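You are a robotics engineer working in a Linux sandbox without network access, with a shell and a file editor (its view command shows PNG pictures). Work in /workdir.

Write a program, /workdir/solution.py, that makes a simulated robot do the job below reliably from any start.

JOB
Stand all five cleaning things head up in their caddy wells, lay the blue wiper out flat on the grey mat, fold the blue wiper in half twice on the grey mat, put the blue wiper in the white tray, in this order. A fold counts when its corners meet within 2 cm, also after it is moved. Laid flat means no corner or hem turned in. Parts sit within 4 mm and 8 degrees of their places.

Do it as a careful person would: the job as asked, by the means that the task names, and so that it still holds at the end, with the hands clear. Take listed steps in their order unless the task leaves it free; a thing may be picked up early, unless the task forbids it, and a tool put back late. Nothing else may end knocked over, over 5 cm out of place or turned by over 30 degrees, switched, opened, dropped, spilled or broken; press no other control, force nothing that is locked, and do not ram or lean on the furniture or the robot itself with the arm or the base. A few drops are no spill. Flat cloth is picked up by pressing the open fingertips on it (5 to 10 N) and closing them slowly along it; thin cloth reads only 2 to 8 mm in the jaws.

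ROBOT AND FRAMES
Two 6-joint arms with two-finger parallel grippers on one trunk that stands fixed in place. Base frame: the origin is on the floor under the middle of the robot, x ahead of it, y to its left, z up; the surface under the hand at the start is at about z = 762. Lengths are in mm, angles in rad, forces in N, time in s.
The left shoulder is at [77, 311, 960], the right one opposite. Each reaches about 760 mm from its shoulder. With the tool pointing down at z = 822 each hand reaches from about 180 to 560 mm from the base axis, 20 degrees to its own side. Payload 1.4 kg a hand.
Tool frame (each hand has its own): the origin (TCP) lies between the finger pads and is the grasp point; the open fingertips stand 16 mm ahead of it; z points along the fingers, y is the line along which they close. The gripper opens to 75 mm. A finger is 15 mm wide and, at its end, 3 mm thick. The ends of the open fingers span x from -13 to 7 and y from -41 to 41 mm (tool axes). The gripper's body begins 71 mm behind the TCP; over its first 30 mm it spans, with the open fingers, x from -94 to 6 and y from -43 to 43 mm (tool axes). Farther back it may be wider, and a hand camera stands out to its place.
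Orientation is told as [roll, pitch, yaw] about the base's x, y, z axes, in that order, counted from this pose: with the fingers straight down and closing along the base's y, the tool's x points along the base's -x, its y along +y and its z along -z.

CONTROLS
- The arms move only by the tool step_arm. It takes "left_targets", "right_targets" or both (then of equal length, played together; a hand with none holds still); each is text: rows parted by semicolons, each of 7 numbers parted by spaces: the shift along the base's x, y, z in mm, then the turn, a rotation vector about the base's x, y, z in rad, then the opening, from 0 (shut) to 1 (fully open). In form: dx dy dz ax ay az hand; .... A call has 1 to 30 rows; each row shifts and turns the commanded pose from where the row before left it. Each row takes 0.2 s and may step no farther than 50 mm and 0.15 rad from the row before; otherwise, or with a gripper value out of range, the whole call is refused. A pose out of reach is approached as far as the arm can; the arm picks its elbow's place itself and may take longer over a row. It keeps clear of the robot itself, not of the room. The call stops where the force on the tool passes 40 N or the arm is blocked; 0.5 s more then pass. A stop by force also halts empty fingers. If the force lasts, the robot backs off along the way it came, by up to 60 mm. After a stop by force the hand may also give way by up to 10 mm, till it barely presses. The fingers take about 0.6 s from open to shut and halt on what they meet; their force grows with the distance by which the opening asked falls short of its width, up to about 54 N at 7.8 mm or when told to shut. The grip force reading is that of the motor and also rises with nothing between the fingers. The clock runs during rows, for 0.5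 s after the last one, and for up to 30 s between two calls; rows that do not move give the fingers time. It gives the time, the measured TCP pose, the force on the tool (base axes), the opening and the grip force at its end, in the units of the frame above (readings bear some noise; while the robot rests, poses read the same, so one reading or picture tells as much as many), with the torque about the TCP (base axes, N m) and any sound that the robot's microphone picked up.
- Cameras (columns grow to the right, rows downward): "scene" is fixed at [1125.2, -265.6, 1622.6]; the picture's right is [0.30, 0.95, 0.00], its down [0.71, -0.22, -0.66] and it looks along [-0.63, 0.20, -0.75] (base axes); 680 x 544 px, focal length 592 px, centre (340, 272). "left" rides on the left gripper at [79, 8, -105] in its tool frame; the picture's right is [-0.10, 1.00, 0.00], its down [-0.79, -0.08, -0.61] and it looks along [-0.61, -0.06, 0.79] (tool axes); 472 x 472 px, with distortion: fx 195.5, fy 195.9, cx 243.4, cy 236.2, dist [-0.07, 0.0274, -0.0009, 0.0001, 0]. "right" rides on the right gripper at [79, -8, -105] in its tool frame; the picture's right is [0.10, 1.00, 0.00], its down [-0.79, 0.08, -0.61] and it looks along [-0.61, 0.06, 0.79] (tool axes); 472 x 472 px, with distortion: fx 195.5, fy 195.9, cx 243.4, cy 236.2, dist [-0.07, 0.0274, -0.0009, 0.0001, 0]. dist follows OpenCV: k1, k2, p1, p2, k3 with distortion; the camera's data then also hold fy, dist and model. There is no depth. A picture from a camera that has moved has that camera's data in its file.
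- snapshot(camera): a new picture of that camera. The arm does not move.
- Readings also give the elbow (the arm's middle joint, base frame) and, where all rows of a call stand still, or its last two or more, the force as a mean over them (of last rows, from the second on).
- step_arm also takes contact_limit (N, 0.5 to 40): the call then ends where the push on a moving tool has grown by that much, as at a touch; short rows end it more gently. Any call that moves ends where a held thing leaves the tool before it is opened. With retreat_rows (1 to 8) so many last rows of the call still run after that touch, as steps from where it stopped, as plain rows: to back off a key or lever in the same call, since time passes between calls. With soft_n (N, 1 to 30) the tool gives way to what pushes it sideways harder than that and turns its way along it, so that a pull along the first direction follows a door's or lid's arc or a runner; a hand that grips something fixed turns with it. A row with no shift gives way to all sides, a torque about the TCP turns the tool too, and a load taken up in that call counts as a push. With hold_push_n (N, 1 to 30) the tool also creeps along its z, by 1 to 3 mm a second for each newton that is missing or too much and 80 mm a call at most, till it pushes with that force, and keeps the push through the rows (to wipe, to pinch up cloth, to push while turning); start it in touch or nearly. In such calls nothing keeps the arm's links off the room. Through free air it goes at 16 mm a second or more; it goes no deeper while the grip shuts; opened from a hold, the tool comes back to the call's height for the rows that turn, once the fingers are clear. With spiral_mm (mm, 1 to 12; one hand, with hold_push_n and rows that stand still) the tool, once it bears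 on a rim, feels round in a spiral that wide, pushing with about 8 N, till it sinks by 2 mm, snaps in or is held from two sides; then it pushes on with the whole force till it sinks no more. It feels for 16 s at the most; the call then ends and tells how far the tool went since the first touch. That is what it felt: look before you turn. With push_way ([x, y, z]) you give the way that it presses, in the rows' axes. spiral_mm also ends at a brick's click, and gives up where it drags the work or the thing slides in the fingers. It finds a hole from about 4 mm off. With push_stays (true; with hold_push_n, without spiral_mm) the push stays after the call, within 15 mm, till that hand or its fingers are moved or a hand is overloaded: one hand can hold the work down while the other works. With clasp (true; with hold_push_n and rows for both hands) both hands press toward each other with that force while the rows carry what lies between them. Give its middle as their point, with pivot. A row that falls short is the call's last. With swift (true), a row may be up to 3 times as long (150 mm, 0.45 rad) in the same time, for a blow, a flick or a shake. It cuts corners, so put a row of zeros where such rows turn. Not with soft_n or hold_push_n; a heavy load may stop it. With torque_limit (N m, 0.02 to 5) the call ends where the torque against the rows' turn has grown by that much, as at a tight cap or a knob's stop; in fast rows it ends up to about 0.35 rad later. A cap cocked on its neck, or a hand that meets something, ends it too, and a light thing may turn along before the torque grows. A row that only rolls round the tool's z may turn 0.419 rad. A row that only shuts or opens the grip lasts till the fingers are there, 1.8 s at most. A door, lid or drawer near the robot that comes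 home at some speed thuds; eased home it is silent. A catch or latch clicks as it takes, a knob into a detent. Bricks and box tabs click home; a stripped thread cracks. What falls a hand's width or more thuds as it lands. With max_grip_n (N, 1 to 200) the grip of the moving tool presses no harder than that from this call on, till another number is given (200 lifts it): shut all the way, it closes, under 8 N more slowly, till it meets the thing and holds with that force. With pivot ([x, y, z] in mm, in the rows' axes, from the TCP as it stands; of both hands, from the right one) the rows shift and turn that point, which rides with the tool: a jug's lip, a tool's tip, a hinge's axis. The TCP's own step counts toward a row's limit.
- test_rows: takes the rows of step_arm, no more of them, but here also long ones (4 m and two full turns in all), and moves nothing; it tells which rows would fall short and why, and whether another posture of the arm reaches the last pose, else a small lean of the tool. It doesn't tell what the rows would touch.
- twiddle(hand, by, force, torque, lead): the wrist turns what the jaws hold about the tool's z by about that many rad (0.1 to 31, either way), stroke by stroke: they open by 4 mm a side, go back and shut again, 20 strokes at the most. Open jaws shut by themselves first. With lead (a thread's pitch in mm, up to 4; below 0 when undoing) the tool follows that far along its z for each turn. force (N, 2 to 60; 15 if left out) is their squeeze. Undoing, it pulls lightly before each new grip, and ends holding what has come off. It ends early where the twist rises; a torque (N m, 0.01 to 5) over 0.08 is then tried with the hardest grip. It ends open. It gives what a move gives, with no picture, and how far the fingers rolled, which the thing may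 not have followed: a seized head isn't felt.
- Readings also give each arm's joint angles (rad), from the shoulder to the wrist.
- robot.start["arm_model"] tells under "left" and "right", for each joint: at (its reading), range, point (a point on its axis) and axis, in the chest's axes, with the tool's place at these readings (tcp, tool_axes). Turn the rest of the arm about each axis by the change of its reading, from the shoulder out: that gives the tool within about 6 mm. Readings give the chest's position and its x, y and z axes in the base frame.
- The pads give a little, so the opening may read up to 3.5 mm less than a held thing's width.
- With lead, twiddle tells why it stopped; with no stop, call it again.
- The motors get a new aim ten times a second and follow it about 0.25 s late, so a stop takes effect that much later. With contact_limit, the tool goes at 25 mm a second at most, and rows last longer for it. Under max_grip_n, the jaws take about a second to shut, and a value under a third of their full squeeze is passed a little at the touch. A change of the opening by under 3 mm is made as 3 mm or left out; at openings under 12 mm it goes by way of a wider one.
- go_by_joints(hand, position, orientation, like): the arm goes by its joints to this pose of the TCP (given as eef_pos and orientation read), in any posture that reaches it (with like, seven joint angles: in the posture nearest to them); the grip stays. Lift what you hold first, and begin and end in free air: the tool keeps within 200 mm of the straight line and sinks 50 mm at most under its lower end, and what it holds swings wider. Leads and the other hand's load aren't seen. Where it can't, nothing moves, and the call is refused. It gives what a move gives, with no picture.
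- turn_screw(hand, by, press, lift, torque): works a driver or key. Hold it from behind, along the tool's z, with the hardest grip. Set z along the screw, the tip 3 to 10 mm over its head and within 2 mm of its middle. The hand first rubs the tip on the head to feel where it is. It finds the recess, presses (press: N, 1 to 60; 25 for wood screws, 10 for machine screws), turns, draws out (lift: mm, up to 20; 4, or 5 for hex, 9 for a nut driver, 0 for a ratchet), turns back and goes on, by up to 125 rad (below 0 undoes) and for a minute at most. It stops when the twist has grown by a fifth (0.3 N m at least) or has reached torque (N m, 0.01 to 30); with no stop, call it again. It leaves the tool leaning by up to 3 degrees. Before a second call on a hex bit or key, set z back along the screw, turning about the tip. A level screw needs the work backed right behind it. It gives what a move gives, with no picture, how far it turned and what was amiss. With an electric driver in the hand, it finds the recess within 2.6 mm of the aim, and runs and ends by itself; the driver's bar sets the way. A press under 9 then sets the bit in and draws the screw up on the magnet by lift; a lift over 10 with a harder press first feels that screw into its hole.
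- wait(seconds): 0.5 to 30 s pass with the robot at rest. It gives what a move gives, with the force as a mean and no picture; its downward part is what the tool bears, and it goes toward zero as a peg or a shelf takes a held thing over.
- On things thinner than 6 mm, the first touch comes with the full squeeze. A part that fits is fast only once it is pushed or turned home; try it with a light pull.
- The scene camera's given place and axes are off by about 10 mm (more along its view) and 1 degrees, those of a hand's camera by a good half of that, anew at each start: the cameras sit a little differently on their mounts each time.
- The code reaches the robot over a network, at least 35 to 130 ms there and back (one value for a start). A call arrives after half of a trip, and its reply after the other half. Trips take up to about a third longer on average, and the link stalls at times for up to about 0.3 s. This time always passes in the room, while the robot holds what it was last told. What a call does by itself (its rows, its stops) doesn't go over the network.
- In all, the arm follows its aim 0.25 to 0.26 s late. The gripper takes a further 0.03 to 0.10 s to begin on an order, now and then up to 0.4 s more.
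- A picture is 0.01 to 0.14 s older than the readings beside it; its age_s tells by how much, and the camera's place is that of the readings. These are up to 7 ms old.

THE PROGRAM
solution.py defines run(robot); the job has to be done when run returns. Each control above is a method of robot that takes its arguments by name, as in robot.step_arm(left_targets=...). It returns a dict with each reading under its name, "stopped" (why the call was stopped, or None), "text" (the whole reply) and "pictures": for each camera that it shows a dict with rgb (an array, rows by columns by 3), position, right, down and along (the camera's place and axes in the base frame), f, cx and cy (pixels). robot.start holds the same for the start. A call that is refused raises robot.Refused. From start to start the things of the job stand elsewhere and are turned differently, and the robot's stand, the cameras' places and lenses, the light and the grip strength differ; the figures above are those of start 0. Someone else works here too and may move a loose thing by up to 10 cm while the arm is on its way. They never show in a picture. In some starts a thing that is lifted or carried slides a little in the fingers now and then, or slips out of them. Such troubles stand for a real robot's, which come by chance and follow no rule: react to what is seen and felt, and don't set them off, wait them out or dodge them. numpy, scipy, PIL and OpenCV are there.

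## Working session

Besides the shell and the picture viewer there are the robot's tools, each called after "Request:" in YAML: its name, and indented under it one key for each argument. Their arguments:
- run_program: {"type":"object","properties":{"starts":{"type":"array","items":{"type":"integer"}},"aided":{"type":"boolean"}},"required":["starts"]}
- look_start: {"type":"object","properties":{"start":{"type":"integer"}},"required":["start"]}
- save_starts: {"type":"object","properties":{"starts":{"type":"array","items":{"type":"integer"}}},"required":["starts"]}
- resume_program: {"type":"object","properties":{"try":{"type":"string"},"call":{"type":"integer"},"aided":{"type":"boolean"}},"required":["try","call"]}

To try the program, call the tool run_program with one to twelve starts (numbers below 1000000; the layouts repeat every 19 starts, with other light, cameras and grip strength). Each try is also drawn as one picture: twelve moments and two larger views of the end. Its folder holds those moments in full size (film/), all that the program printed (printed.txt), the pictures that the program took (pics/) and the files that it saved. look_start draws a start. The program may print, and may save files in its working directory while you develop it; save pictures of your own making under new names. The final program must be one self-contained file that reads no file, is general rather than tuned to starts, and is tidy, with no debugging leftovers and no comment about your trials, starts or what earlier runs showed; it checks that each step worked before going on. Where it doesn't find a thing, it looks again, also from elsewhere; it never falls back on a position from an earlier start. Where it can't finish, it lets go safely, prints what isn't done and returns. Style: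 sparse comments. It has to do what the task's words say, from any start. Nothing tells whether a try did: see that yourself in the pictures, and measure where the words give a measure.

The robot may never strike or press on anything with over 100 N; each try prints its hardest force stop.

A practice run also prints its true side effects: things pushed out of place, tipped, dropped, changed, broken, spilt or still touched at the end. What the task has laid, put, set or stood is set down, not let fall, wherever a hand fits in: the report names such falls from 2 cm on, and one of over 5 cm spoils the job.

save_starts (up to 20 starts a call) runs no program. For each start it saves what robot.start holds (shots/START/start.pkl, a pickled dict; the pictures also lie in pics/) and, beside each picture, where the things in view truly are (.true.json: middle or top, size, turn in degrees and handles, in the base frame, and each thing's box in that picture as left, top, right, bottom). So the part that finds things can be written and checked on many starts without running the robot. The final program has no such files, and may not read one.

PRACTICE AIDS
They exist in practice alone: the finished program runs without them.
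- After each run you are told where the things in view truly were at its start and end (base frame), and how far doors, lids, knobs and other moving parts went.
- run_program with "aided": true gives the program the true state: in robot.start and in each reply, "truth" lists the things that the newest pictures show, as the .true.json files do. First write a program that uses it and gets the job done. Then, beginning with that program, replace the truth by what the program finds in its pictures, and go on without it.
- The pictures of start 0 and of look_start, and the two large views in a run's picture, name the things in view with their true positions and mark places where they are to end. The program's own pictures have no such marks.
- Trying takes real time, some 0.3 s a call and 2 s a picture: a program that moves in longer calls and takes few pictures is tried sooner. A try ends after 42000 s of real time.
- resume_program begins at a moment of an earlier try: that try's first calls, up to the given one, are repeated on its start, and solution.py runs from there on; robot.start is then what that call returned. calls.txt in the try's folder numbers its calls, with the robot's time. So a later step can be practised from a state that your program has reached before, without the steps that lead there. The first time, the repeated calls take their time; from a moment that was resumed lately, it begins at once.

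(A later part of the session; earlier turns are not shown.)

```bash
cd /workdir && cat src/cloth.py
```

```text
SIDE = 294.0
# The fingertips close along `out`; with a share of 1 only the finger on that side travels.
Pinch = namedtuple("Pinch", "point out width share force tilt", defaults=(0.0, 8.5, 0.0))


def upright(yaw):
    return tool_pose((0, 0, 0), yaw)


def yaw_of(T):
    return bearing(level(T[:3, 1])) - np.pi / 2


class Wiper:
    """Handles the blue wiper and lays it out flat."""

    def __init__(self, rig):
        self.rig, self.left, self.right = rig, rig.left, rig.right
        self.mat = rig.mat.pose[:3, 3]
        self.sideways = dict.fromkeys((self.right, self.left), -np.pi / 2)
        self.sheet, self.holds, self.doubled, self.layered, self.way = None, {}, False, False, 0
        self.random, self.doubt = np.random.default_rng(0), 0

    def survey(self, z=MAT_TOP):
        self.rig.park()
        STATE["tag"] = "survey"  #DBG
        return self.glance(z)

    def glance(self, z):
        self.sheet = Sheet(self.rig.look("scene"), [body for name, body in self.rig.solids.items() if name != "tray"], z)
        report(self)  #DBG
        return self.sheet

    def stances(self, arm, pinch, facing, spare=8):
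        """Ways for this hand to make the pinch, best first: cost and the poses above, at and after it."""
        found = []
        yaws = bearing(pinch.out) + vec(-1, 1) * np.pi / 2
        for yaw in yaws if facing is None else yaws[np.cos(yaws - facing) > 0]:
            for lean in (0, 0.1, -0.1, 0.2, -0.2, 0.3, -0.3, 0.4, -0.4, 0.5, 0.6, 0.7):
                T = at_tip(pinch.point, rot(pinch.tilt * np.cross(Z, pinch.out)) @ tool_pose((0, 0, 0), yaw, lean, yaw)[:3, :3])
                poses = np.array([shifted(T, 65 * Z), T, shifted(T, -pinch.out * pinch.share * pinch.width / 2)])
                if (arm.reaches(poses, spare / 100).all() and arm.reaches(arm.pushing(T, -pinch.force * Z), (spare - 8) / 300)
                        and room(arm.balls(poses, pinch.width), self.rig.solids.values()).min() > spare):
                    found.append((abs(lean) + 0.1 * abs(arm.joints_for(T)[5]), poses))
        return sorted(found, key=lambda stance: stance[0])

    def choose(self, pinches, yaws=None, spare=8):
        options = [[(cost, arm, poses) for cost, poses in self.stances(arm, pinch, (yaws or {}).get(arm), spare)] for arm, pinch in pinches.items()]
        holding = [arm.balls([arm.aim]) for arm in self.holds if arm not in pinches]
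        for choice in sorted(itertools.product(*options), key=lambda choice: sum(option[0] for option in choice)):
            balls = [arm.balls(poses, 45) for _, arm, poses in choice] + holding
            if len(balls) == 1 or apart(*balls).min() > 2 * spare:
                return {arm: poses for _, arm, poses in choice}
        return None

    def approach(self, aim, arms, yaws):
        """Brings the hands over the places that aim(sheet) names, and corrects these by a look from there."""
        rig, wanted = self.rig, lambda: {arm: pinch for arm, pinch in aim(self.sheet).items() if arm in arms}
        for arm in rig.arms.values():
            if arm not in arms and arm not in self.holds:
                rig.park(arm)
        pinches = wanted()
        poses = self.choose(pinches, yaws) or self.choose(pinches, yaws, 3)
        for _ in range(3):
            if not poses:
                raise Trouble("the hands can't get at the blue wiper")
            for arm, pinch in pinches.items():
                rig.travel(arm, poses[arm][0], pinch.width / 75)
            STATE["tag"] = "hover"  #DBG
            for arm, pinch in pinches.items():
                self.sheet.refine(rig.learn(arm), pinch.point)
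            planned, pinches = pinches, wanted()
            log("refined", [pinches[arm].point - planned[arm].point for arm in pinches])  #DBG
            yaws = {arm: yaw_of(poses[arm][1]) for arm in poses}
            poses = self.choose(pinches, yaws) or self.choose(pinches, yaws, 3)
            if poses and all(norm(pinches[arm].point - planned[arm].point) < 25 for arm in pinches):
                return pinches, poses
        raise Trouble("the blue wiper isn't where it was seen")

    def bedded(self, pinch, attempt):
        """The pinch, tilted so that both fingers bear where the mat's edge runs between them, and varied with each attempt."""
        inner, outer = (int(self.on_mat([pinch.point + way * pinch.width / 2 * pinch.out])) for way in (-1, 1))
        tilt = (inner - outer) * (0.035 + 0.03 * attempt) or (0, 0.04, -0.04)[attempt]
        return pinch._replace(width=max(pinch.width, 34 + 8 * attempt), force=pinch.force + attempt, tilt=tilt)

    def take(self, aim, yaws=None):
        arms = list(aim(self.sheet))
        for attempt in range(3):
            self.pinch(*self.approach(lambda sheet: {arm: self.bedded(pinch, attempt) for arm, pinch in aim(sheet).items()}, arms, yaws))
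            arms = [arm for arm in arms if arm.gap < 0.5]
            if not arms:
                return
            for arm in arms:
                log("NOTE MISSED", arm.side, attempt, self.holds[arm][0].tilt)  #DBG
                del self.holds[arm]
        raise Trouble("the fingers don't get hold of the blue wiper")

    def lower(self, goals, height=12):
        """Comes down to just over the poses; gives how far each hand has to aim aside to get there."""
        above = {arm: shifted(goal, height * Z) for arm, goal in goals.items()}
        self.rig.move(above, 20)
        self.rig.settle(above, 2.0, 2)
        return {arm: level(tip_of(arm.aim) - tip_of(above[arm])) for arm in goals}

    def pinch(self, pinches, poses):
        """Presses the fingertips on the cloth and closes them along it, so that it rises between them."""
        rig, lags = self.rig, self.lower({arm: poses[arm][1] for arm in poses})
        # Rows without any shift would wait for the fingers.
        pushes = {arm: [shifted(arm.pushing(T, -pinch.force * Z), lags[arm] - k % 2 * 0.2 * Z)
                        for k, T in enumerate([poses[arm][1], *between(*poses[arm][1:], 7)])] for arm, pinch in pinches.items()}
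        rig.move({arm: [shifted(poses[arm][1], lags[arm]), pushes[arm][0]] for arm in poses}, 8)
        STATE["tag"] = "pressed"; [log("pressed", arm.side, arm.tip - pinches[arm].point, arm.force) for arm in poses]  #DBG
        for rows in (7, 4, 2):
            closing = {arm: np.linspace(arm.opening, 0, rows + 1)[1:] for arm in poses}
            if rig.play({arm: path[-rows:] for arm, path in pushes.items()}, closing):
                break
        self.holds.update({arm: (pinches[arm], poses[arm][2]) for arm in poses})
        rig.grip({arm: 0.0 for arm in poses}, 3 if any(arm.opening for arm in poses) else 1)
        rig.move({arm: shifted(poses[arm][2], 25 * Z) for arm in poses}, 12)
        STATE["tag"] = "lifted"; [(self.rig.look(arm.side), log("lifted", arm.side, "GAP", arm.gap)) for arm in poses]  #DBG

    def check_holds(self):
        if any(arm.gap < 0.5 for arm in self.holds):
            raise Trouble("the fingers don't hold the blue wiper")

    def route(self, goals, speed=20, square=False, starts=None):
        return {arm: leaned(arm, path, square) for arm, path in self.rig.plan(goals, speed, starts).items()}

    def carry(self, goals, speed=20, square=False):
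        paths = self.route(goals, speed, square)
        if not self.rig.allows(paths, -4):
            raise Trouble("there is no room to carry the blue wiper")
        for _ in range(3):
            finished = self.rig.play(paths)
            self.check_holds()
            if finished:
                return
            if max(norm(arm.force) for arm in paths) > 25:
                break
            done = sum(np.linalg.norm(tip_of(path) - arm.tip, axis=1) for arm, path in paths.items()).argmin()
            paths = {arm: path[done:] for arm, path in paths.items()}
        raise Trouble("the arms were stopped with the blue wiper")

    def first_allowed(self, options, square=False, margin=10):
        """The first of these lists of poses that the arms can follow."""
        for goals in options:
            if self.rig.allows(self.route(goals, 45, square, {arm: poses[0] for arm, poses in goals.items()}), margin):
                return goals
        raise Trouble("there is no room to lay the blue wiper down")

    def unpinch(self):
        """Opens the fingers along the surface, which draws the pleat between them flat again."""
        rig, paths, openings = self.rig, {}, {}
        for arm in self.holds:
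            pinch, taken = self.holds[arm]
            out = unit(level(arm.aim[:3, :3] @ taken[:3, :3].T @ pinch.out))
            down = shifted(arm.aim, (pinch.point[2] - tip_of(arm.aim)[2]) * Z)
            paths[arm] = [down] + [arm.pushing(shifted(down, out * pinch.share * pinch.width * k / 16), -4 * Z) for k in (0, 0, *range(9))]
            openings[arm] = np.r_[0, 0, 0, np.linspace(0, pinch.width / 75, 9)]
        if not rig.play(paths, openings) and max(arm.gap for arm in paths) < 15:
            rig.play(paths, openings)
        STATE["tag"] = "opened"; [rig.look(arm.side) for arm in paths]  #DBG
        self.withdraw(*paths)

    def withdraw(self, *arms):
        openings = {arm: np.maximum(arm.opening, (0, 0, 0.3, 0.6)) for arm in arms}
        self.rig.play({arm: leaned(arm, between(arm.aim, shifted(arm.aim, 60 * Z), 4)) for arm in arms}, openings)
        for arm in arms:
            del self.holds[arm]

    def let_go(self):
        """Leaves the wiper to one hand, which lays it down over the mat."""
        rig, arms = self.rig, sorted(self.holds, key=lambda arm: (arm.gap > 0.5, -arm.sign))
        for arm in arms:
            if arm is arms[-1] and arm.gap > 0.5 and arm.tip[2] > MAT_TOP + 40:
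                spots = (vec(0, -30, max(arm.tip[2] - MAT_TOP, 200)), vec(-20, 60, 60), vec(-30, 130, 12))
                with suppress(Trouble):
                    rig.play(self.route({arm: [at_tip(self.place() + spot * vec(1, arm.sign, 1), upright(0)) for spot in spots]}, 25))
            rig.grip({arm: 0.5}, 3)
            del self.holds[arm]
            with suppress(Trouble):
                rig.play(self.route({arm: shifted(arm.aim, vec(0, 30 * arm.sign, 50))}, 15))
            with suppress(Trouble):
                rig.park(arm)

    def tighten(self, expected, square=False):
        """Moves the hands apart until the cloth between them is taut; gives their distance."""
        for _ in range(14):
            way = unit(level(self.left.tip - self.right.tip))
            self.carry({arm: shifted(arm.aim, way * arm.sign * 8) for arm in self.holds}, square=square)
            span = norm(self.left.tip - self.right.tip)
            if norm(tip_of(self.left.aim) - tip_of(self.right.aim)) - span > (14 if span > expected else 26):
                break
        log("span %.0f" % span, self.left.force, self.right.force)  #DBG
        return span

    def along_edge(self, sheet, corner, turn):
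        """A pinch on the edge, a little way counter-clockwise from a corner; a narrow, light one takes the top layer alone."""
        along = unit(sheet.ring[(corner.index + 45) % len(sheet.ring)] - corner.point)
        inward = np.cross(Z, along)
        point = sheet.edge_point(corner.point + 75 * along, -inward) + (16 + 18 * abs(turn)) * inward
        return Pinch(point, rot(turn * Z) @ -along, *((34, 0.0, 6.5) if self.layered else (54,)))

    def top(self, arm):
        return vec(440, -150 if arm is self.right else np.clip(self.place()[1] + 80, 50, 120), MAT_TOP + 480)

    def anywhere(self, arm):
        """A pinch on the part of the wiper that is nearest to this arm."""
        spots = sorted(0.6 * self.sheet.ring[::15] + 0.4 * self.sheet.middle, key=lambda spot: norm(spot - arm.chain.base))
        for spot in spots:
            pinch = Pinch(spot, np.cross(Z, unit(level(spot - arm.chain.base))), 40, 0.0, 7)
            if self.choose({arm: pinch}):
                return {arm: pinch}
        raise Trouble(f"the {arm.side} hand can't get at the blue wiper")

    def hang_up(self):
        """Lifts the wiper high with the right hand, by its edge, so that no corner is crushed."""
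        arm, side, top = self.right, Y + self.layered * X, self.top(self.right)
        tips = sorted(self.sheet.corners, key=lambda corner: 25 * corner.angle - corner.point @ side + self.random.normal(0, self.doubt))
        # The broad sides of the fingers face away from the heap, or they would clamp its folds.
        facing = lambda pinch: {arm: bearing(np.cross(Z, pinch.out))}

        def handy(sheet, point, leeway):
            pinch = lambda turn: self.along_edge(sheet, sheet.corner_near(point), turn)
            able = lambda turn: all(self.choose({arm: pinch(turn + more)}, facing(pinch(turn))) for more in {-leeway, leeway})
            return next(map(pinch, filter(able, (0, -0.2, 0.2, -0.4, 0.4, -0.6, -0.8))), None)

        tip, first = next(((tip, pinch) for tip in tips if (pinch := handy(self.sheet, tip.point, 0.12))), (None, None))
        judge(self, "drag", tip.point if tip else self.sheet.middle)  #DBG
        if tip:
            self.take(lambda sheet: {arm: handy(sheet, tip.point, 0) or first}, facing(first))
        else:
            nearest = self.anywhere(arm)
            self.take(lambda sheet: nearest)
        halfway = at_tip((arm.tip + top) / 2 + 80 * Z, upright(wrap(yaw_of(arm.aim)) / 2))
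        self.carry({arm: [shifted(arm.aim, 100 * Z), halfway, at_tip(top, upright(-0.5))]}, 30)

    def hanging(self, view, centre):
        """The hanging wiper's picture, cast on an upright plane through this point; and that plane's level axis."""
        across = unit(np.cross(centre - view.eye, Z))
        heights, runs = np.arange(MAT_TOP + 40, self.top(self.right)[2] - 40, 2.0), np.arange(-130, 131, 2.0)
        grid = level(centre) + heights[:, None, None] * Z + runs[:, None] * across
        labels, count = ndimage.label(view.evidence(grid, "wiper")[0] > 0.5)
        if not count:
            raise Trouble("the hanging wiper isn't in sight")
        return grid[labels == 1 + np.bincount(labels.ravel())[1:].argmax()], across

    def lowest(self, views, guess):
        """Where the views' rays through the wiper's lowest point meet."""
        rays = []
        for view in views:
            points = self.hanging(view, guess)[0]
            rays.append(unit(points[points[:, 2] < points[:, 2].min() + 5].mean(0) - view.eye))
        asides = [np.eye(3) - np.outer(ray, ray) for ray in rays]
        return np.linalg.solve(sum(asides) + 0.003 * np.eye(3), sum(aside @ view.eye for aside, view in zip(asides, views)) + 0.003 * guess)

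    def section(self, views, point, ways):
        """The middle, the length and the heading of the wiper's level section near this point."""
        axes, ends = [], []
        for view in views:
            points, across = self.hanging(view, point)
            runs = (points[np.abs(points[:, 2] - point[2]) < 4] - point) @ across
            if not len(runs):
                raise Trouble("the hanging wiper isn't in sight")
< truncated lines 265-325 >
...are, aside=(0, 0)):
        """Hangs the wiper taut between the hands and draws it down on the mat, going ahead (1) or back (-1)."""
        def poses(spots, span):
            splays = [np.interp(spot[2] - MAT_TOP, (40, 250), (0, 0.25)) for spot in spots]
            return {arm: [at_tip(spot + arm.sign * span / 2 * Y, rot(-arm.sign * splay * X) @ upright(yaws[arm])[:3, :3])
                          for spot, splay in zip(spots, splays)] for arm in yaws}

        span, middle = norm(self.left.tip - self.right.tip), vec(400, self.mat[1] - 15, MAT_TOP)
        rises = (poses([middle + vec(dx, 0, z), middle + 320 * Z], span) for z in (200, 120) for dx in (0, 50, -50))
        rise = self.first_allowed(({arm: [arm.aim, shifted(arm.aim, 50 * Z), *path] for arm, path in rise.items()} for rise in rises), square, 0)
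        self.carry(rise, 25, square)
        span = self.tighten(SIDE - 82, square)
        STATE["tag"] = "hang"; self.rig.look("scene")  #DBG
        shifts = ((0, 0), (15, 0), (-15, 0), (0, -15), (30, 0), (-30, 0), (-15, -25), (15, -25), (0, -50))
        steps = lambda drag: ((SIDE + drag, SIDE + 2), (SIDE + drag - 70, SIDE - 26), (drag - 10, 45), (drag - 45, 20), (0, 6))
        lays = self.first_allowed((poses([self.place(dx, dy) + vec(*aside, 0) + vec(way * (SIDE / 2 - 10 - back), 0, z) for back, z in steps(drag)], span)
                                   for drag in (100, 80, 60) for dx, dy in shifts), square, 5)
        self.carry(lays, 20, square)
        STATE["tag"] = "down"; self.rig.look("scene")  #DBG

    def place(self, dx=0, dy=0):
        """Where on the mat the wiper is to lie: within easy reach, and away from the caddy."""
        caddy = self.rig.solids["caddy"]
        crowded = caddy.gap(self.mat + np.outer(np.linspace(-150, 150, 7), X) + vec(0, SIDE / 2, 10)).min() < 110
        return self.mat + vec(np.clip(430 - self.mat[0], -15, 15) + dx, (-28 if crowded else np.clip(-self.mat[1], -12, 12)) + dy, 0)

    def pair(self, first, second):
        """Pinches at two points that close along the line between them."""
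        right, left = sorted((first, second), key=lambda point: point[1])
        share = np.clip((norm(left - right) - 165) / 45, 0, 1)
        return {self.right: Pinch(right, unit(right - left), 45, share), self.left: Pinch(left, unit(left - right), 45, share)}

    def at_hem(self, sheet, first, second):
        """Pinches on the edge between two corners, which follow each other counter-clockwise."""
        first, second = (sheet.corner_near(point).point for point in (first, second))
        along = unit(second - first)
        edges = [sheet.edge_point(point, np.cross(along, Z)) for point in (first + 31 * along, second - 31 * along)]
        return self.pair(*(edge + 11 * np.cross(Z, along) for edge in edges))

    def hems(self):
        """Pairs of corners that may be the ends of a clean hem, the likeliest first."""
        sheet, found = self.sheet, []
        for a, b in itertools.permutations(sheet.corners, 2):
            along, edge = b.point - a.point, sheet.stretch(a.index, b.index)
            bulge = np.cross(edge - a.point, unit(along))[:, 2]
            if 230 < norm(along) < SIDE + 30 and len(edge) * sheet.CELL < 1.5 * norm(along) and abs(unit(along)[1]) > 0.4:
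                cost = (abs(norm(along) - SIDE) / 40 + np.abs(np.r_[bulge[:30], bulge[-30:]]).max() / 15 + np.ptp(bulge) / 70
                        + sum(max(0, abs(corner.angle - 1.55) - 0.15) for corner in (a, b)) * 2 + 0.1 * (along[1] < 0) + 0.7 * (along[1] * self.way > 0))
                if self.doubled:
                    # The crease lies nearest, and a true corner has trailed farthest.
                    cost += (sheet.ring[:, 0].max() - max(a.point[0], b.point[0])) / 40 + 0.8 * (along[0] > 30) + 3 * (along[1] < 0)
                found.append((cost, a.point, b.point))
        return sorted(found, key=lambda hem: hem[0])

    def on_mat(self, points=None, margin=0):
        return (np.abs(apply(inv(self.rig.mat.pose), self.sheet.ring if points is None else points)[:, :2]) < MAT_HALF - margin).all()

    def nearer_first(self, point):
        return sorted(self.rig.arms.values(), key=lambda arm: -arm.sign * point[1])

    def examine(self, corners):
        """Improves the outline round these corners by a close look at each."""
        rig = self.rig
        for corner in sorted(corners, key=lambda corner: -corner[0]):
            arm = self.nearer_first(corner)[0]
            far = corner[0] > self.sheet.middle[0]
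            goals = (leaned(arm, at_tip(corner + vec(-20 if far else 75, 0, z), upright(0)))[0] for z in (60, 100, 140))
            goal = next((goal for goal in goals if room(arm.balls([goal], 75), rig.solids.values()).min() > 12), None)
            if goal is not None:
                if apart(arm.balls([goal], 75), rig.other(arm).balls([rig.other(arm).aim])).min() < 60:
                    rig.park(rig.other(arm))
                rig.travel(arm, goal, 1.0)
                STATE["tag"] = "examine"  #DBG
                self.sheet.refine(rig.learn(arm), corner, 130)

    def stance(self, pinch, arms):
        return next(((arm, stances[0][1]) for arm in arms if (stances := self.stances(arm, pinch, None))), (None, None))

    def iron(self, corner, out, reach):
        """Pins the cloth with one finger, sweeps a turned-up corner outward with the other and presses it down."""
        rig, width, tilt = self.rig, min(75, reach - 6), 0.15
        pinch = Pinch(corner - (reach - width / 2 - 9) * out, out, width, 1 + 18 / width, 4, -tilt)
        arm, poses = self.stance(pinch, self.nearer_first(corner))
        if not arm:
            return
        _, end, begin = poses
        rig.park(rig.other(arm))
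        rig.travel(arm, leaned(arm, shifted(begin, 65 * Z))[0], 0.0)
        STATE["tag"] = "hover"; rig.look(arm.side)  #DBG
        lag = self.lower({arm: begin}, 25)[arm]
        swept = shifted(end, width / 2 * tilt * Z)
        flat = at_tip(tip_of(end), rot((tilt + 0.03) * np.cross(Z, out)) @ end[:3, :3])
        pushes = [arm.pushing(T, -pinch.force * Z) for T in [begin, begin, *between(begin, swept, 8), *between(swept, flat, 3), flat, flat]]
        path = np.array([shifted(T, lag) for T in [*between(shifted(begin, 25 * Z), begin, 3), *pushes]])
        rig.play({arm: leaned(arm, path, True, 0.02)}, {arm: np.r_[[0] * 4, np.linspace(0, 1, 9), [1] * 5] * width / 75})
        STATE["tag"] = "opened"; rig.look(arm.side); log("ironed", arm.tip - tip_of(flat), arm.force)  #DBG
        rig.play(self.route({arm: shifted(arm.aim, 65 * Z)}, 15))

    def flaws(self):
        """How far the spread wiper is from flat in size and along its hems; how blunt each corner is, and which are turned in."""
        sheet = self.sheet
        corners = lambda: (sheet.misfit(SIDE, SIDE)[2], [sheet.corner_near(corner).angle for corner in sheet.quad()])
        from_afar = corners()
        self.examine(sheet.quad())
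        blunt, angles = np.stack([from_afar, corners()], 1)
        size, stray, _ = sheet.misfit(SIDE, SIDE)
        log("NOTE flaws", round(size), round(stray), *blunt.round(), angles.sum(0), "true", miss_of(self))  #DBG
        return size, stray, blunt, (angles.sum(0) > 4.1) & (blunt.min(0) > 7) | (blunt.min(0) > 13)

    def across(self, sheet, share):
        """Pinches on the left and right hems, this share of the way from the near corners to the far ones."""
        corners, pinches = sheet.quad(), {}
        for arm, near, far in ((self.right, *corners[:2]), (self.left, *corners[:1:-1])):
            along = unit(far - near)
            out = arm.sign * np.cross(Z, along)
            point = sheet.edge_point(near + share * (far - near), out) - (16 - 4 * arm.sign) * out
            pinches[arm] = Pinch(point, heading(max(bearing(along), bearing(point - arm.chain.base) - 0.45)), 42)
        return pinches

    def abreast(self, yaws, spots, span, lean=0.3):
        """Poses with the hands to the left and right of these spots, tilted ahead as they near the level z = 0."""
        tilts = [np.interp(spot[2], (30, 120), (0.7, 0)) for spot in spots]
        leans = {self.right: 0.3, self.left: lean} if yaws is self.sideways else dict.fromkeys(yaws, 0)
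        return {arm: [at_tip(spot + arm.sign * span / 2 * Y, rot(-tilt * Y) @ tool_pose((0, 0, 0), yaw, leans[arm], -arm.sign * np.pi / 2)[:3, :3])
                      for spot, tilt in zip(spots, tilts)] for arm, yaw in yaws.items()}

    def lay_doubled(self, yaws, drop, ends=None):
        """Draws the hanging wiper taut and lays it down toward the robot, doubled along the line between the hands."""
        def lay(lean, drag, end):
            steps = ((drop + drag, drop + 7), (drop + drag - 80, drop - 21), (drag - 35, 40), (drag - 70, 20), (0, 8))
            spots = np.array([vec(back, 0, z) for back, z in steps])
            if slanting:
                # A corner hangs beyond each hand: the left one is trailed out sideways, the right one is kept off the mat.
                spots += [(0, 20, 0), (0, 20, 0), (0, 20, 25), (0, -5, 15), (0, -40, 3)]
            paths = self.abreast(yaws, spots, span, lean)
            paths[self.right] = [shifted(T, slanting * z * Z) for T, z in zip(paths[self.right], (0, 0, 25, 40, 52))]
            return {arm: end @ [*path, shifted(path[-1], vec(0, 45 * arm.sign, 7))] for arm, path in paths.items()}

        slanting, span = yaws is not self.sideways, self.tighten(SIDE - 34) + 5
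        STATE["tag"] = "hang"; self.rig.look("scene")  #DBG
        if ends is None:
            x, y = max(self.mat[0] - 170, 315), min(self.place()[1], self.mat[1] - np.clip(self.mat[1] / 2, -12, 42))
            ends = [pose((x + dx, y + dy, MAT_TOP)) for dx in (0, 15, 30, 50) for dy in (0, 15, -10, 30, -30, 55, -55)]
        paths = self.first_allowed((lay(lean, drag, end) for drag in (110, 95, 80, 60) for end in ends for lean in (0.3, 0.05)), False, 4)
        self.carry({arm: path[:-1] for arm, path in paths.items()}, 18)
        STATE["tag"] = "down"; self.rig.look("scene")  #DBG

    def slip_off(self, *arms):
        """Draws the fingers sideways off the crease."""
        left = unit(level(self.left.tip - self.right.tip))
        paths = self.route({arm: [arm.aim, shifted(arm.aim, 45 * arm.sign * left + 7 * Z)] for arm in arms}, 8)
        self.rig.play(paths, {arm: max(0.2, arm.opening) for arm in arms})
        self.withdraw(*arms)
        self.doubled, self.way = not self.holds, 0

    def lift_ridge(self, share):
        self.take(lambda sheet: self.across(sheet, share), self.sideways)
        x, y, _ = (self.left.tip + self.right.tip) / 2
        middle = vec(x, min(y, 45), MAT_TOP + share * SIDE + 10)
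        self.carry(self.abreast(self.sideways, [middle], norm(self.left.tip - self.right.tip)))

    def lay_slanting(self):
        """Doubles the wiper along a line beside its diagonal, which leaves one whole hem bare."""
        left, right = self.left, self.right
        yaws, span = {right: -1.2, left: -np.pi / 2}, lambda: norm(left.tip - right.tip)
        self.hang_up()
        self.offer(right)
        # Each catch near the lowest corner brings the hands nearer to opposite corners.
        for giver in (right, left) * 2:
            if giver is right and span() > 235:
                break
            self.hand_over(giver)
            self.offer(self.rig.other(giver))
        self.carry(self.abreast(yaws, [vec(440, self.mat[1] / 2 - 20, MAT_TOP + 290)], span() - 20))
        self.lay_doubled(yaws, 243)
        self.rig.grip({right: 0.5}, 4)
        self.slip_off(right, left)

    def lay_square(self, limit):
        """Lays the wiper out by its best hem, if there is one that the hands can get at."""
        log("NOTE hems", [round(float(h[0]), 1) for h in self.hems()[:3]])  #DBG
        yaws = {self.right: 0.0, self.left: 0.0}
        for cost, first, second in self.hems():
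            if cost < limit and self.choose(self.at_hem(self.sheet, first, second), yaws):
                judge(self, "hem", first, second)  #DBG
                self.take(lambda sheet: self.at_hem(sheet, first, second), yaws)
                self.doubled, self.way = False, np.sign(second[1] - first[1])
                self.lay(self.way, yaws, True)
                self.unpinch()
                return True
        return False

    def tidy(self):
        """Irons curled corners; tells whether the wiper then lies flat, and whether a corner stays turned in."""
        for last in (False, True):
            size, stray, blunt, turned = self.flaws()
            curled = turned | (blunt.max(0) >= 10) & (blunt.min(0) >= 5)
            if last or not curled.any() or size > 24:
                break
            for corner, depth in zip(self.sheet.quad()[curled], blunt.max(0)[curled]):
                self.iron(corner, unit(corner - self.sheet.middle), np.clip(2 * depth + 15, 52, 81))
            self.survey()
        return size < 18 and stray < 9 and not turned.any() and self.on_mat(), turned.any()

    def turn_over(self):
        """Brings the underside up, so that what was tucked under can be ironed."""
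        self.lift_ridge(0.69)
        self.lay_doubled(self.sideways, 0.69 * SIDE - 21)
        self.slip_off(self.right, self.left)
        self.survey()
        corners = self.sheet.quad()
        self.examine(corners[1:3])
        for k, blunt in zip((1, 2), self.sheet.misfit(SIDE, 0.69 * SIDE)[2][1:3]):
            log("NOTE turned", k, round(blunt))  #DBG
            if blunt > 9:
                out = unit(unit(corners[k] - corners[k - 1]) + unit(corners[k] - corners[k + 1]))
                self.iron(corners[k], out, np.clip(2 * blunt + 15, 52, 81))
        self.survey()
        self.lay_square(6)

    def spread(self):
        lays = self.doubt = 0
        for left in range(40, -1, -1):
            late()  #DBG
            try:
                sheet = self.survey()
                checkpoint(self.rig, "spread", doubled=self.doubled, layered=self.layered, stage=0)  #DBG
                flat, turned = self.tidy() if max(sheet.misfit(SIDE, SIDE)[:2]) < 24 else (False, False)
                if flat:
                    return
                if not left:
                    break
                lays += 1
                if lays < 6 and turned and self.choose(self.across(self.sheet, 0.69), self.sideways):
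                    self.turn_over()
                elif lays > 4 or sheet.area < (0.4 if self.doubled else 0.75) * SIDE ** 2 or not self.lay_square(2.6):
                    lays = 0
                    self.lay_slanting()
            except Trouble as trouble:  #DBG
                log("TROUBLE", trouble, why())  #DBG
                """  #DBG
            except Trouble:
                """  #DBG
                self.doubled &= not self.holds
                self.let_go()
            self.doubt = 40
        raise Trouble("the blue wiper could not be laid flat")
```

```bash
cd /workdir && sed -n 255,330p src/cloth.py; echo ------; diff old/src_117/cloth.py src/cloth.py
```

```text
        return np.linalg.solve(sum(asides) + 0.003 * np.eye(3), sum(aside @ view.eye for aside, view in zip(asides, views)) + 0.003 * guess)

    def section(self, views, point, ways):
        """The middle, the length and the heading of the wiper's level section near this point."""
        axes, ends = [], []
        for view in views:
            points, across = self.hanging(view, point)
            runs = (points[np.abs(points[:, 2] - point[2]) < 4] - point) @ across
            if not len(runs):
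                raise Trouble("the hanging wiper isn't in sight")
            axes.append(across[:2])
            ends.append((runs.min(), runs.max()))
        middle = np.linalg.lstsq(np.r_[axes, 0.2 * np.eye(2)], np.r_[np.mean(ends, 1), 0, 0], rcond=None)[0]
        widths = np.ptp(ends, axis=1)
        chords = [(length, way) for length in range(50, 101, 10) for way in ways]
        length, way = min(chords, key=lambda chord: norm(np.hypot(chord[0] * (axes @ heading(chord[1])[:2]), 22) - widths) + abs(chord[0] - 75) / 5)
        log("NOTE section", widths.round(), middle.round(), length, round(way, 1))  #DBG
        return point + vec(*middle, 0), length, way

    def catch(self, arm):
        """Takes the hanging wiper in the free hand, by its edge just above the lowest corner."""
        rig, views, top = self.rig, [], self.rig.other(arm).tip
        facing = lambda point, way, back: at_tip(point - back * heading(way), tool_pose((0, 0, 0), way, 1.4, way)[:3, :3])
        tip, inward = top - 300 * Z, -arm.sign
        STATE["tag"] = "air"  #DBG
        for way in inward * vec(1.7, 0.5, 1.1):
            rig.travel(arm, facing(tip + 60 * Z, way, 125), 1.0)
            rig.wait(0.5)
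            views.append(rig.look(arm.side))
            tip = self.lowest(views, tip)
            self.layered = top[2] - tip[2] < 175
            if self.layered:
                raise Trouble("the blue wiper hangs folded")
        rig.look("scene"); log("NOTE tip", (tip - top).round(), arm.side, (own_corners(rig) - tip).round().astype(int).tolist())  #DBG
        middle, length, way = self.section(views, tip + 48 * Z, inward * np.arange(-0.3, 2.75, 0.1))
        edge = middle - (length / 2 - 20) * heading(way)
        way = inward * np.clip(inward * way, 0.6, 1.7)
        rig.travel(arm, facing(edge, way, 70))
        rig.settle({arm: facing(edge, way, 70)}, 3, 1)
        rig.move({arm: shifted(arm.aim, 70 * heading(way))}, 14)
        rig.look(arm.side)  #DBG
        rig.grip({arm: 0.0}, 6)
        rig.look("scene"); log("NOTE caught", arm.gap, (own_corners(rig) - arm.tip).round().astype(int).tolist())  #DBG
        if arm.gap > 0.5:
            self.holds[arm] = None
        return arm in self.holds

    def offer(self, holder):
        """Turns the hanging wiper until the other hand catches it."""
        arm = self.rig.other(holder)
        for spin in holder.sign * vec(0.5, -0.5, 1.3, -1.3) if self.holds[holder] else holder.sign * vec(1.0, 0.2, 1.6, -0.6):
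            self.carry({holder: at_tip(self.top(holder), upright(spin))}, 30)
            if self.catch(arm):
                return
            self.rig.play(self.route({arm: shifted(arm.aim, -110 * arm.aim[:3, 2])}))
        raise Trouble(f"the {arm.side} hand doesn't catch the blue wiper")

    def hand_over(self, giver):
        """Leaves the wiper to the hand that has caught it, so that it swings down clear of that hand's fingers."""
        taker = self.rig.other(giver)
        way, half = -taker.sign * np.pi / 2, max(0.45 * norm(giver.tip - taker.tip), 65)
        middle = self.top(self.right) + vec(0, 30, -100)
        facing = lambda arm, yaw, lean: at_tip(middle + arm.sign * half * Y, tool_pose((0, 0, 0), yaw, lean, way)[:3, :3])
        self.carry({taker: facing(taker, way, 0.9), giver: facing(giver, way / 2, -0.4)}, 30)
        self.rig.grip({giver: 0.6}, 3)
        del self.holds[giver]
        self.rig.play(self.route({giver: shifted(giver.aim, vec(0, 70 * giver.sign, 20))}))
        self.rig.park(giver)
        self.carry({taker: at_tip(self.top(taker), upright(way / 3))}, 30)

    def lay(self, way, yaws, square, aside=(0, 0)):
        """Hangs the wiper taut between the hands and draws it down on the mat, going ahead (1) or back (-1)."""
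        def poses(spots, span):
            splays = [np.interp(spot[2] - MAT_TOP, (40, 250), (0, 0.25)) for spot in spots]
            return {arm: [at_tip(spot + arm.sign * span / 2 * Y, rot(-arm.sign * splay * X) @ upright(yaws[arm])[:3, :3])
                          for spot, splay in zip(spots, splays)] for arm in yaws}
------
204c204,216
<     def hang_up(self, top):
---
>     def top(self, arm):
>         return vec(440, -150 if arm is self.right else np.clip(self.place()[1] + 80, 50, 120), MAT_TOP + 480)
> 
>     def anywhere(self, arm):
>         """A pinch on the part of the wiper that is nearest to this arm."""
>         spots = sorted(0.6 * self.sheet.ring[::15] + 0.4 * self.sheet.middle, key=lambda spot: norm(spot - arm.chain.base))
>         for spot in spots:
>             pinch = Pinch(spot, np.cross(Z, unit(level(spot - arm.chain.base))), 40, 0.0, 7)
>             if self.choose({arm: pinch}):
>                 return {arm: pinch}
>         raise Trouble(f"the {arm.side} hand can't get at the blue wiper")
> 
>     def hang_up(self):
206c218
<         arm, side = self.right, Y + self.layered * X
---
>         arm, side, top = self.right, Y + self.layered * X, self.top(self.right)
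217,220c229,234
<         if not tip:
<             raise Trouble("the right hand can't get at the blue wiper's edge")
<         judge(self, "drag", tip.point)  #DBG
<         self.take(lambda sheet: {arm: handy(sheet, tip.point, 0) or first}, facing(first))
---
>         judge(self, "drag", tip.point if tip else self.sheet.middle)  #DBG
>         if tip:
>             self.take(lambda sheet: {arm: handy(sheet, tip.point, 0) or first}, facing(first))
>         else:
>             nearest = self.anywhere(arm)
>             self.take(lambda sheet: nearest)
227c241
<         heights, runs = np.arange(MAT_TOP + 40, self.right.tip[2] - 40, 2.0), np.arange(-130, 131, 2.0)
---
>         heights, runs = np.arange(MAT_TOP + 40, self.top(self.right)[2] - 40, 2.0), np.arange(-130, 131, 2.0)
235c249
<         """Where the views' rays through the wiper's lowest point meet, and by how much they miss."""
---
>         """Where the views' rays through the wiper's lowest point meet."""
241,242c255
<         tip = np.linalg.solve(sum(asides) + 0.003 * np.eye(3), sum(aside @ view.eye for aside, view in zip(asides, views)) + 0.003 * guess)
<         return tip, max(norm(aside @ (tip - view.eye)) for aside, view in zip(asides, views))
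---
>         return np.linalg.solve(sum(asides) + 0.003 * np.eye(3), sum(aside @ view.eye for aside, view in zip(asides, views)) + 0.003 * guess)
244c257
<     def section(self, views, point):
---
>     def section(self, views, point, ways):
256c269
<         chords = [(length, way) for length in range(50, 101, 10) for way in np.arange(-2.7, 0.4, 0.1)]
---
>         chords = [(length, way) for length in range(50, 101, 10) for way in ways]
261,263c274,276
<     def catch(self):
<         """Takes the hanging wiper in the left hand, by its edge just above the lowest corner."""
<         rig, arm, views, tip = self.rig, self.left, [], self.right.tip - 300 * Z
---
>     def catch(self, arm):
>         """Takes the hanging wiper in the free hand, by its edge just above the lowest corner."""
>         rig, views, top = self.rig, [], self.rig.other(arm).tip
264a278
>         tip, inward = top - 300 * Z, -arm.sign
266c280
<         for way in (-1.7, -0.5, -1.1):
---
>         for way in inward * vec(1.7, 0.5, 1.1):
270,275c284,289
<             tip, miss = self.lowest(views, tip)
<         rig.look("scene"); log("NOTE tip", (tip - self.right.tip).round(), "miss %.0f" % miss, (own_corners(rig) - tip).round().astype(int).tolist())  #DBG
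<         self.layered = self.right.tip[2] - tip[2] < 190
<         if self.layered:
<             raise Trouble("the blue wiper hangs folded")
<         middle, length, way = self.section(views, tip + 48 * Z)
---
>             tip = self.lowest(views, tip)
>             self.layered = top[2] - tip[2] < 175
>             if self.layered:
>                 raise Trouble("the blue wiper hangs folded")
>         rig.look("scene"); log("NOTE tip", (tip - top).round(), arm.side, (own_corners(rig) - tip).round().astype(int).tolist())  #DBG
>         middle, length, way = self.section(views, tip + 48 * Z, inward * np.arange(-0.3, 2.75, 0.1))
277c291
<         way = np.clip(way, -1.7, -0.6)
---
>         way = inward * np.clip(inward * way, 0.6, 1.7)
283c297
<         rig.look(arm.side); log("NOTE caught", arm.gap, (own_corners(rig) - arm.tip).round().astype(int).tolist() if rig.look("scene") else "")  #DBG
---
>         rig.look("scene"); log("NOTE caught", arm.gap, (own_corners(rig) - arm.tip).round().astype(int).tolist())  #DBG
287a302,324
>     def offer(self, holder):
>         """Turns the hanging wiper until the other hand catches it."""
>         arm = self.rig.other(holder)
>         for spin in holder.sign * vec(0.5, -0.5, 1.3, -1.3) if self.holds[holder] else holder.sign * vec(1.0, 0.2, 1.6, -0.6):
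>             self.carry({holder: at_tip(self.top(holder), upright(spin))}, 30)
>             if self.catch(arm):
>                 return
>             self.rig.play(self.route({arm: shifted(arm.aim, -110 * arm.aim[:3, 2])}))
>         raise Trouble(f"the {arm.side} hand doesn't catch the blue wiper")
> 
>     def hand_over(self, giver):
>         """Leaves the wiper to the hand that has caught it, so that it swings down clear of that hand's fingers."""
>         taker = self.rig.other(giver)
>         way, half = -taker.sign * np.pi / 2, max(0.45 * norm(giver.tip - taker.tip), 65)
>         middle = self.top(self.right) + vec(0, 30, -100)
>         facing = lambda arm, yaw, lean: at_tip(middle + arm.sign * half * Y, tool_pose((0, 0, 0), yaw, lean, way)[:3, :3])
>         self.carry({taker: facing(taker, way, 0.9), giver: facing(giver, way / 2, -0.4)}, 30)
>         self.rig.grip({giver: 0.6}, 3)
>         del self.holds[giver]
>         self.rig.play(self.route({giver: shifted(giver.aim, vec(0, 70 * giver.sign, 20))}))
>         self.rig.park(giver)
>         self.carry({taker: at_tip(self.top(taker), upright(way / 3))}, 30)
> 
451,462c488,501
<         rig, left, right = self.rig, self.left, self.right
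<         top, yaws = vec(440, -150, MAT_TOP + 480), {right: -1.2, left: -np.pi / 2}
<         self.hang_up(top)
<         for spin in (-0.5, 0.5, -1.3, 1.3):
<             self.carry({right: at_tip(top, upright(spin))}, 30)
<             if self.catch():
<                 self.carry(self.abreast(yaws, [vec(440, self.mat[1] / 2 - 20, MAT_TOP + 290)], norm(left.tip - right.tip) - 20))
<                 self.lay_doubled(yaws, 243)
<                 rig.grip({right: 0.5}, 4)
<                 return self.slip_off(right, left)
<             rig.play(self.route({left: shifted(left.aim, -110 * left.aim[:3, 2])}))
<         raise Trouble("the left hand doesn't catch the blue wiper")
---
>         left, right = self.left, self.right
>         yaws, span = {right: -1.2, left: -np.pi / 2}, lambda: norm(left.tip - right.tip)
>         self.hang_up()
>         self.offer(right)
>         # Each catch near the lowest corner brings the hands nearer to opposite corners.
>         for giver in (right, left) * 2:
>             if giver is right and span() > 235:
>                 break
>             self.hand_over(giver)
>             self.offer(self.rig.other(giver))
>         self.carry(self.abreast(yaws, [vec(440, self.mat[1] / 2 - 20, MAT_TOP + 290)], span() - 20))
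>         self.lay_doubled(yaws, 243)
>         self.rig.grip({right: 0.5}, 4)
>         self.slip_off(right, left)
```

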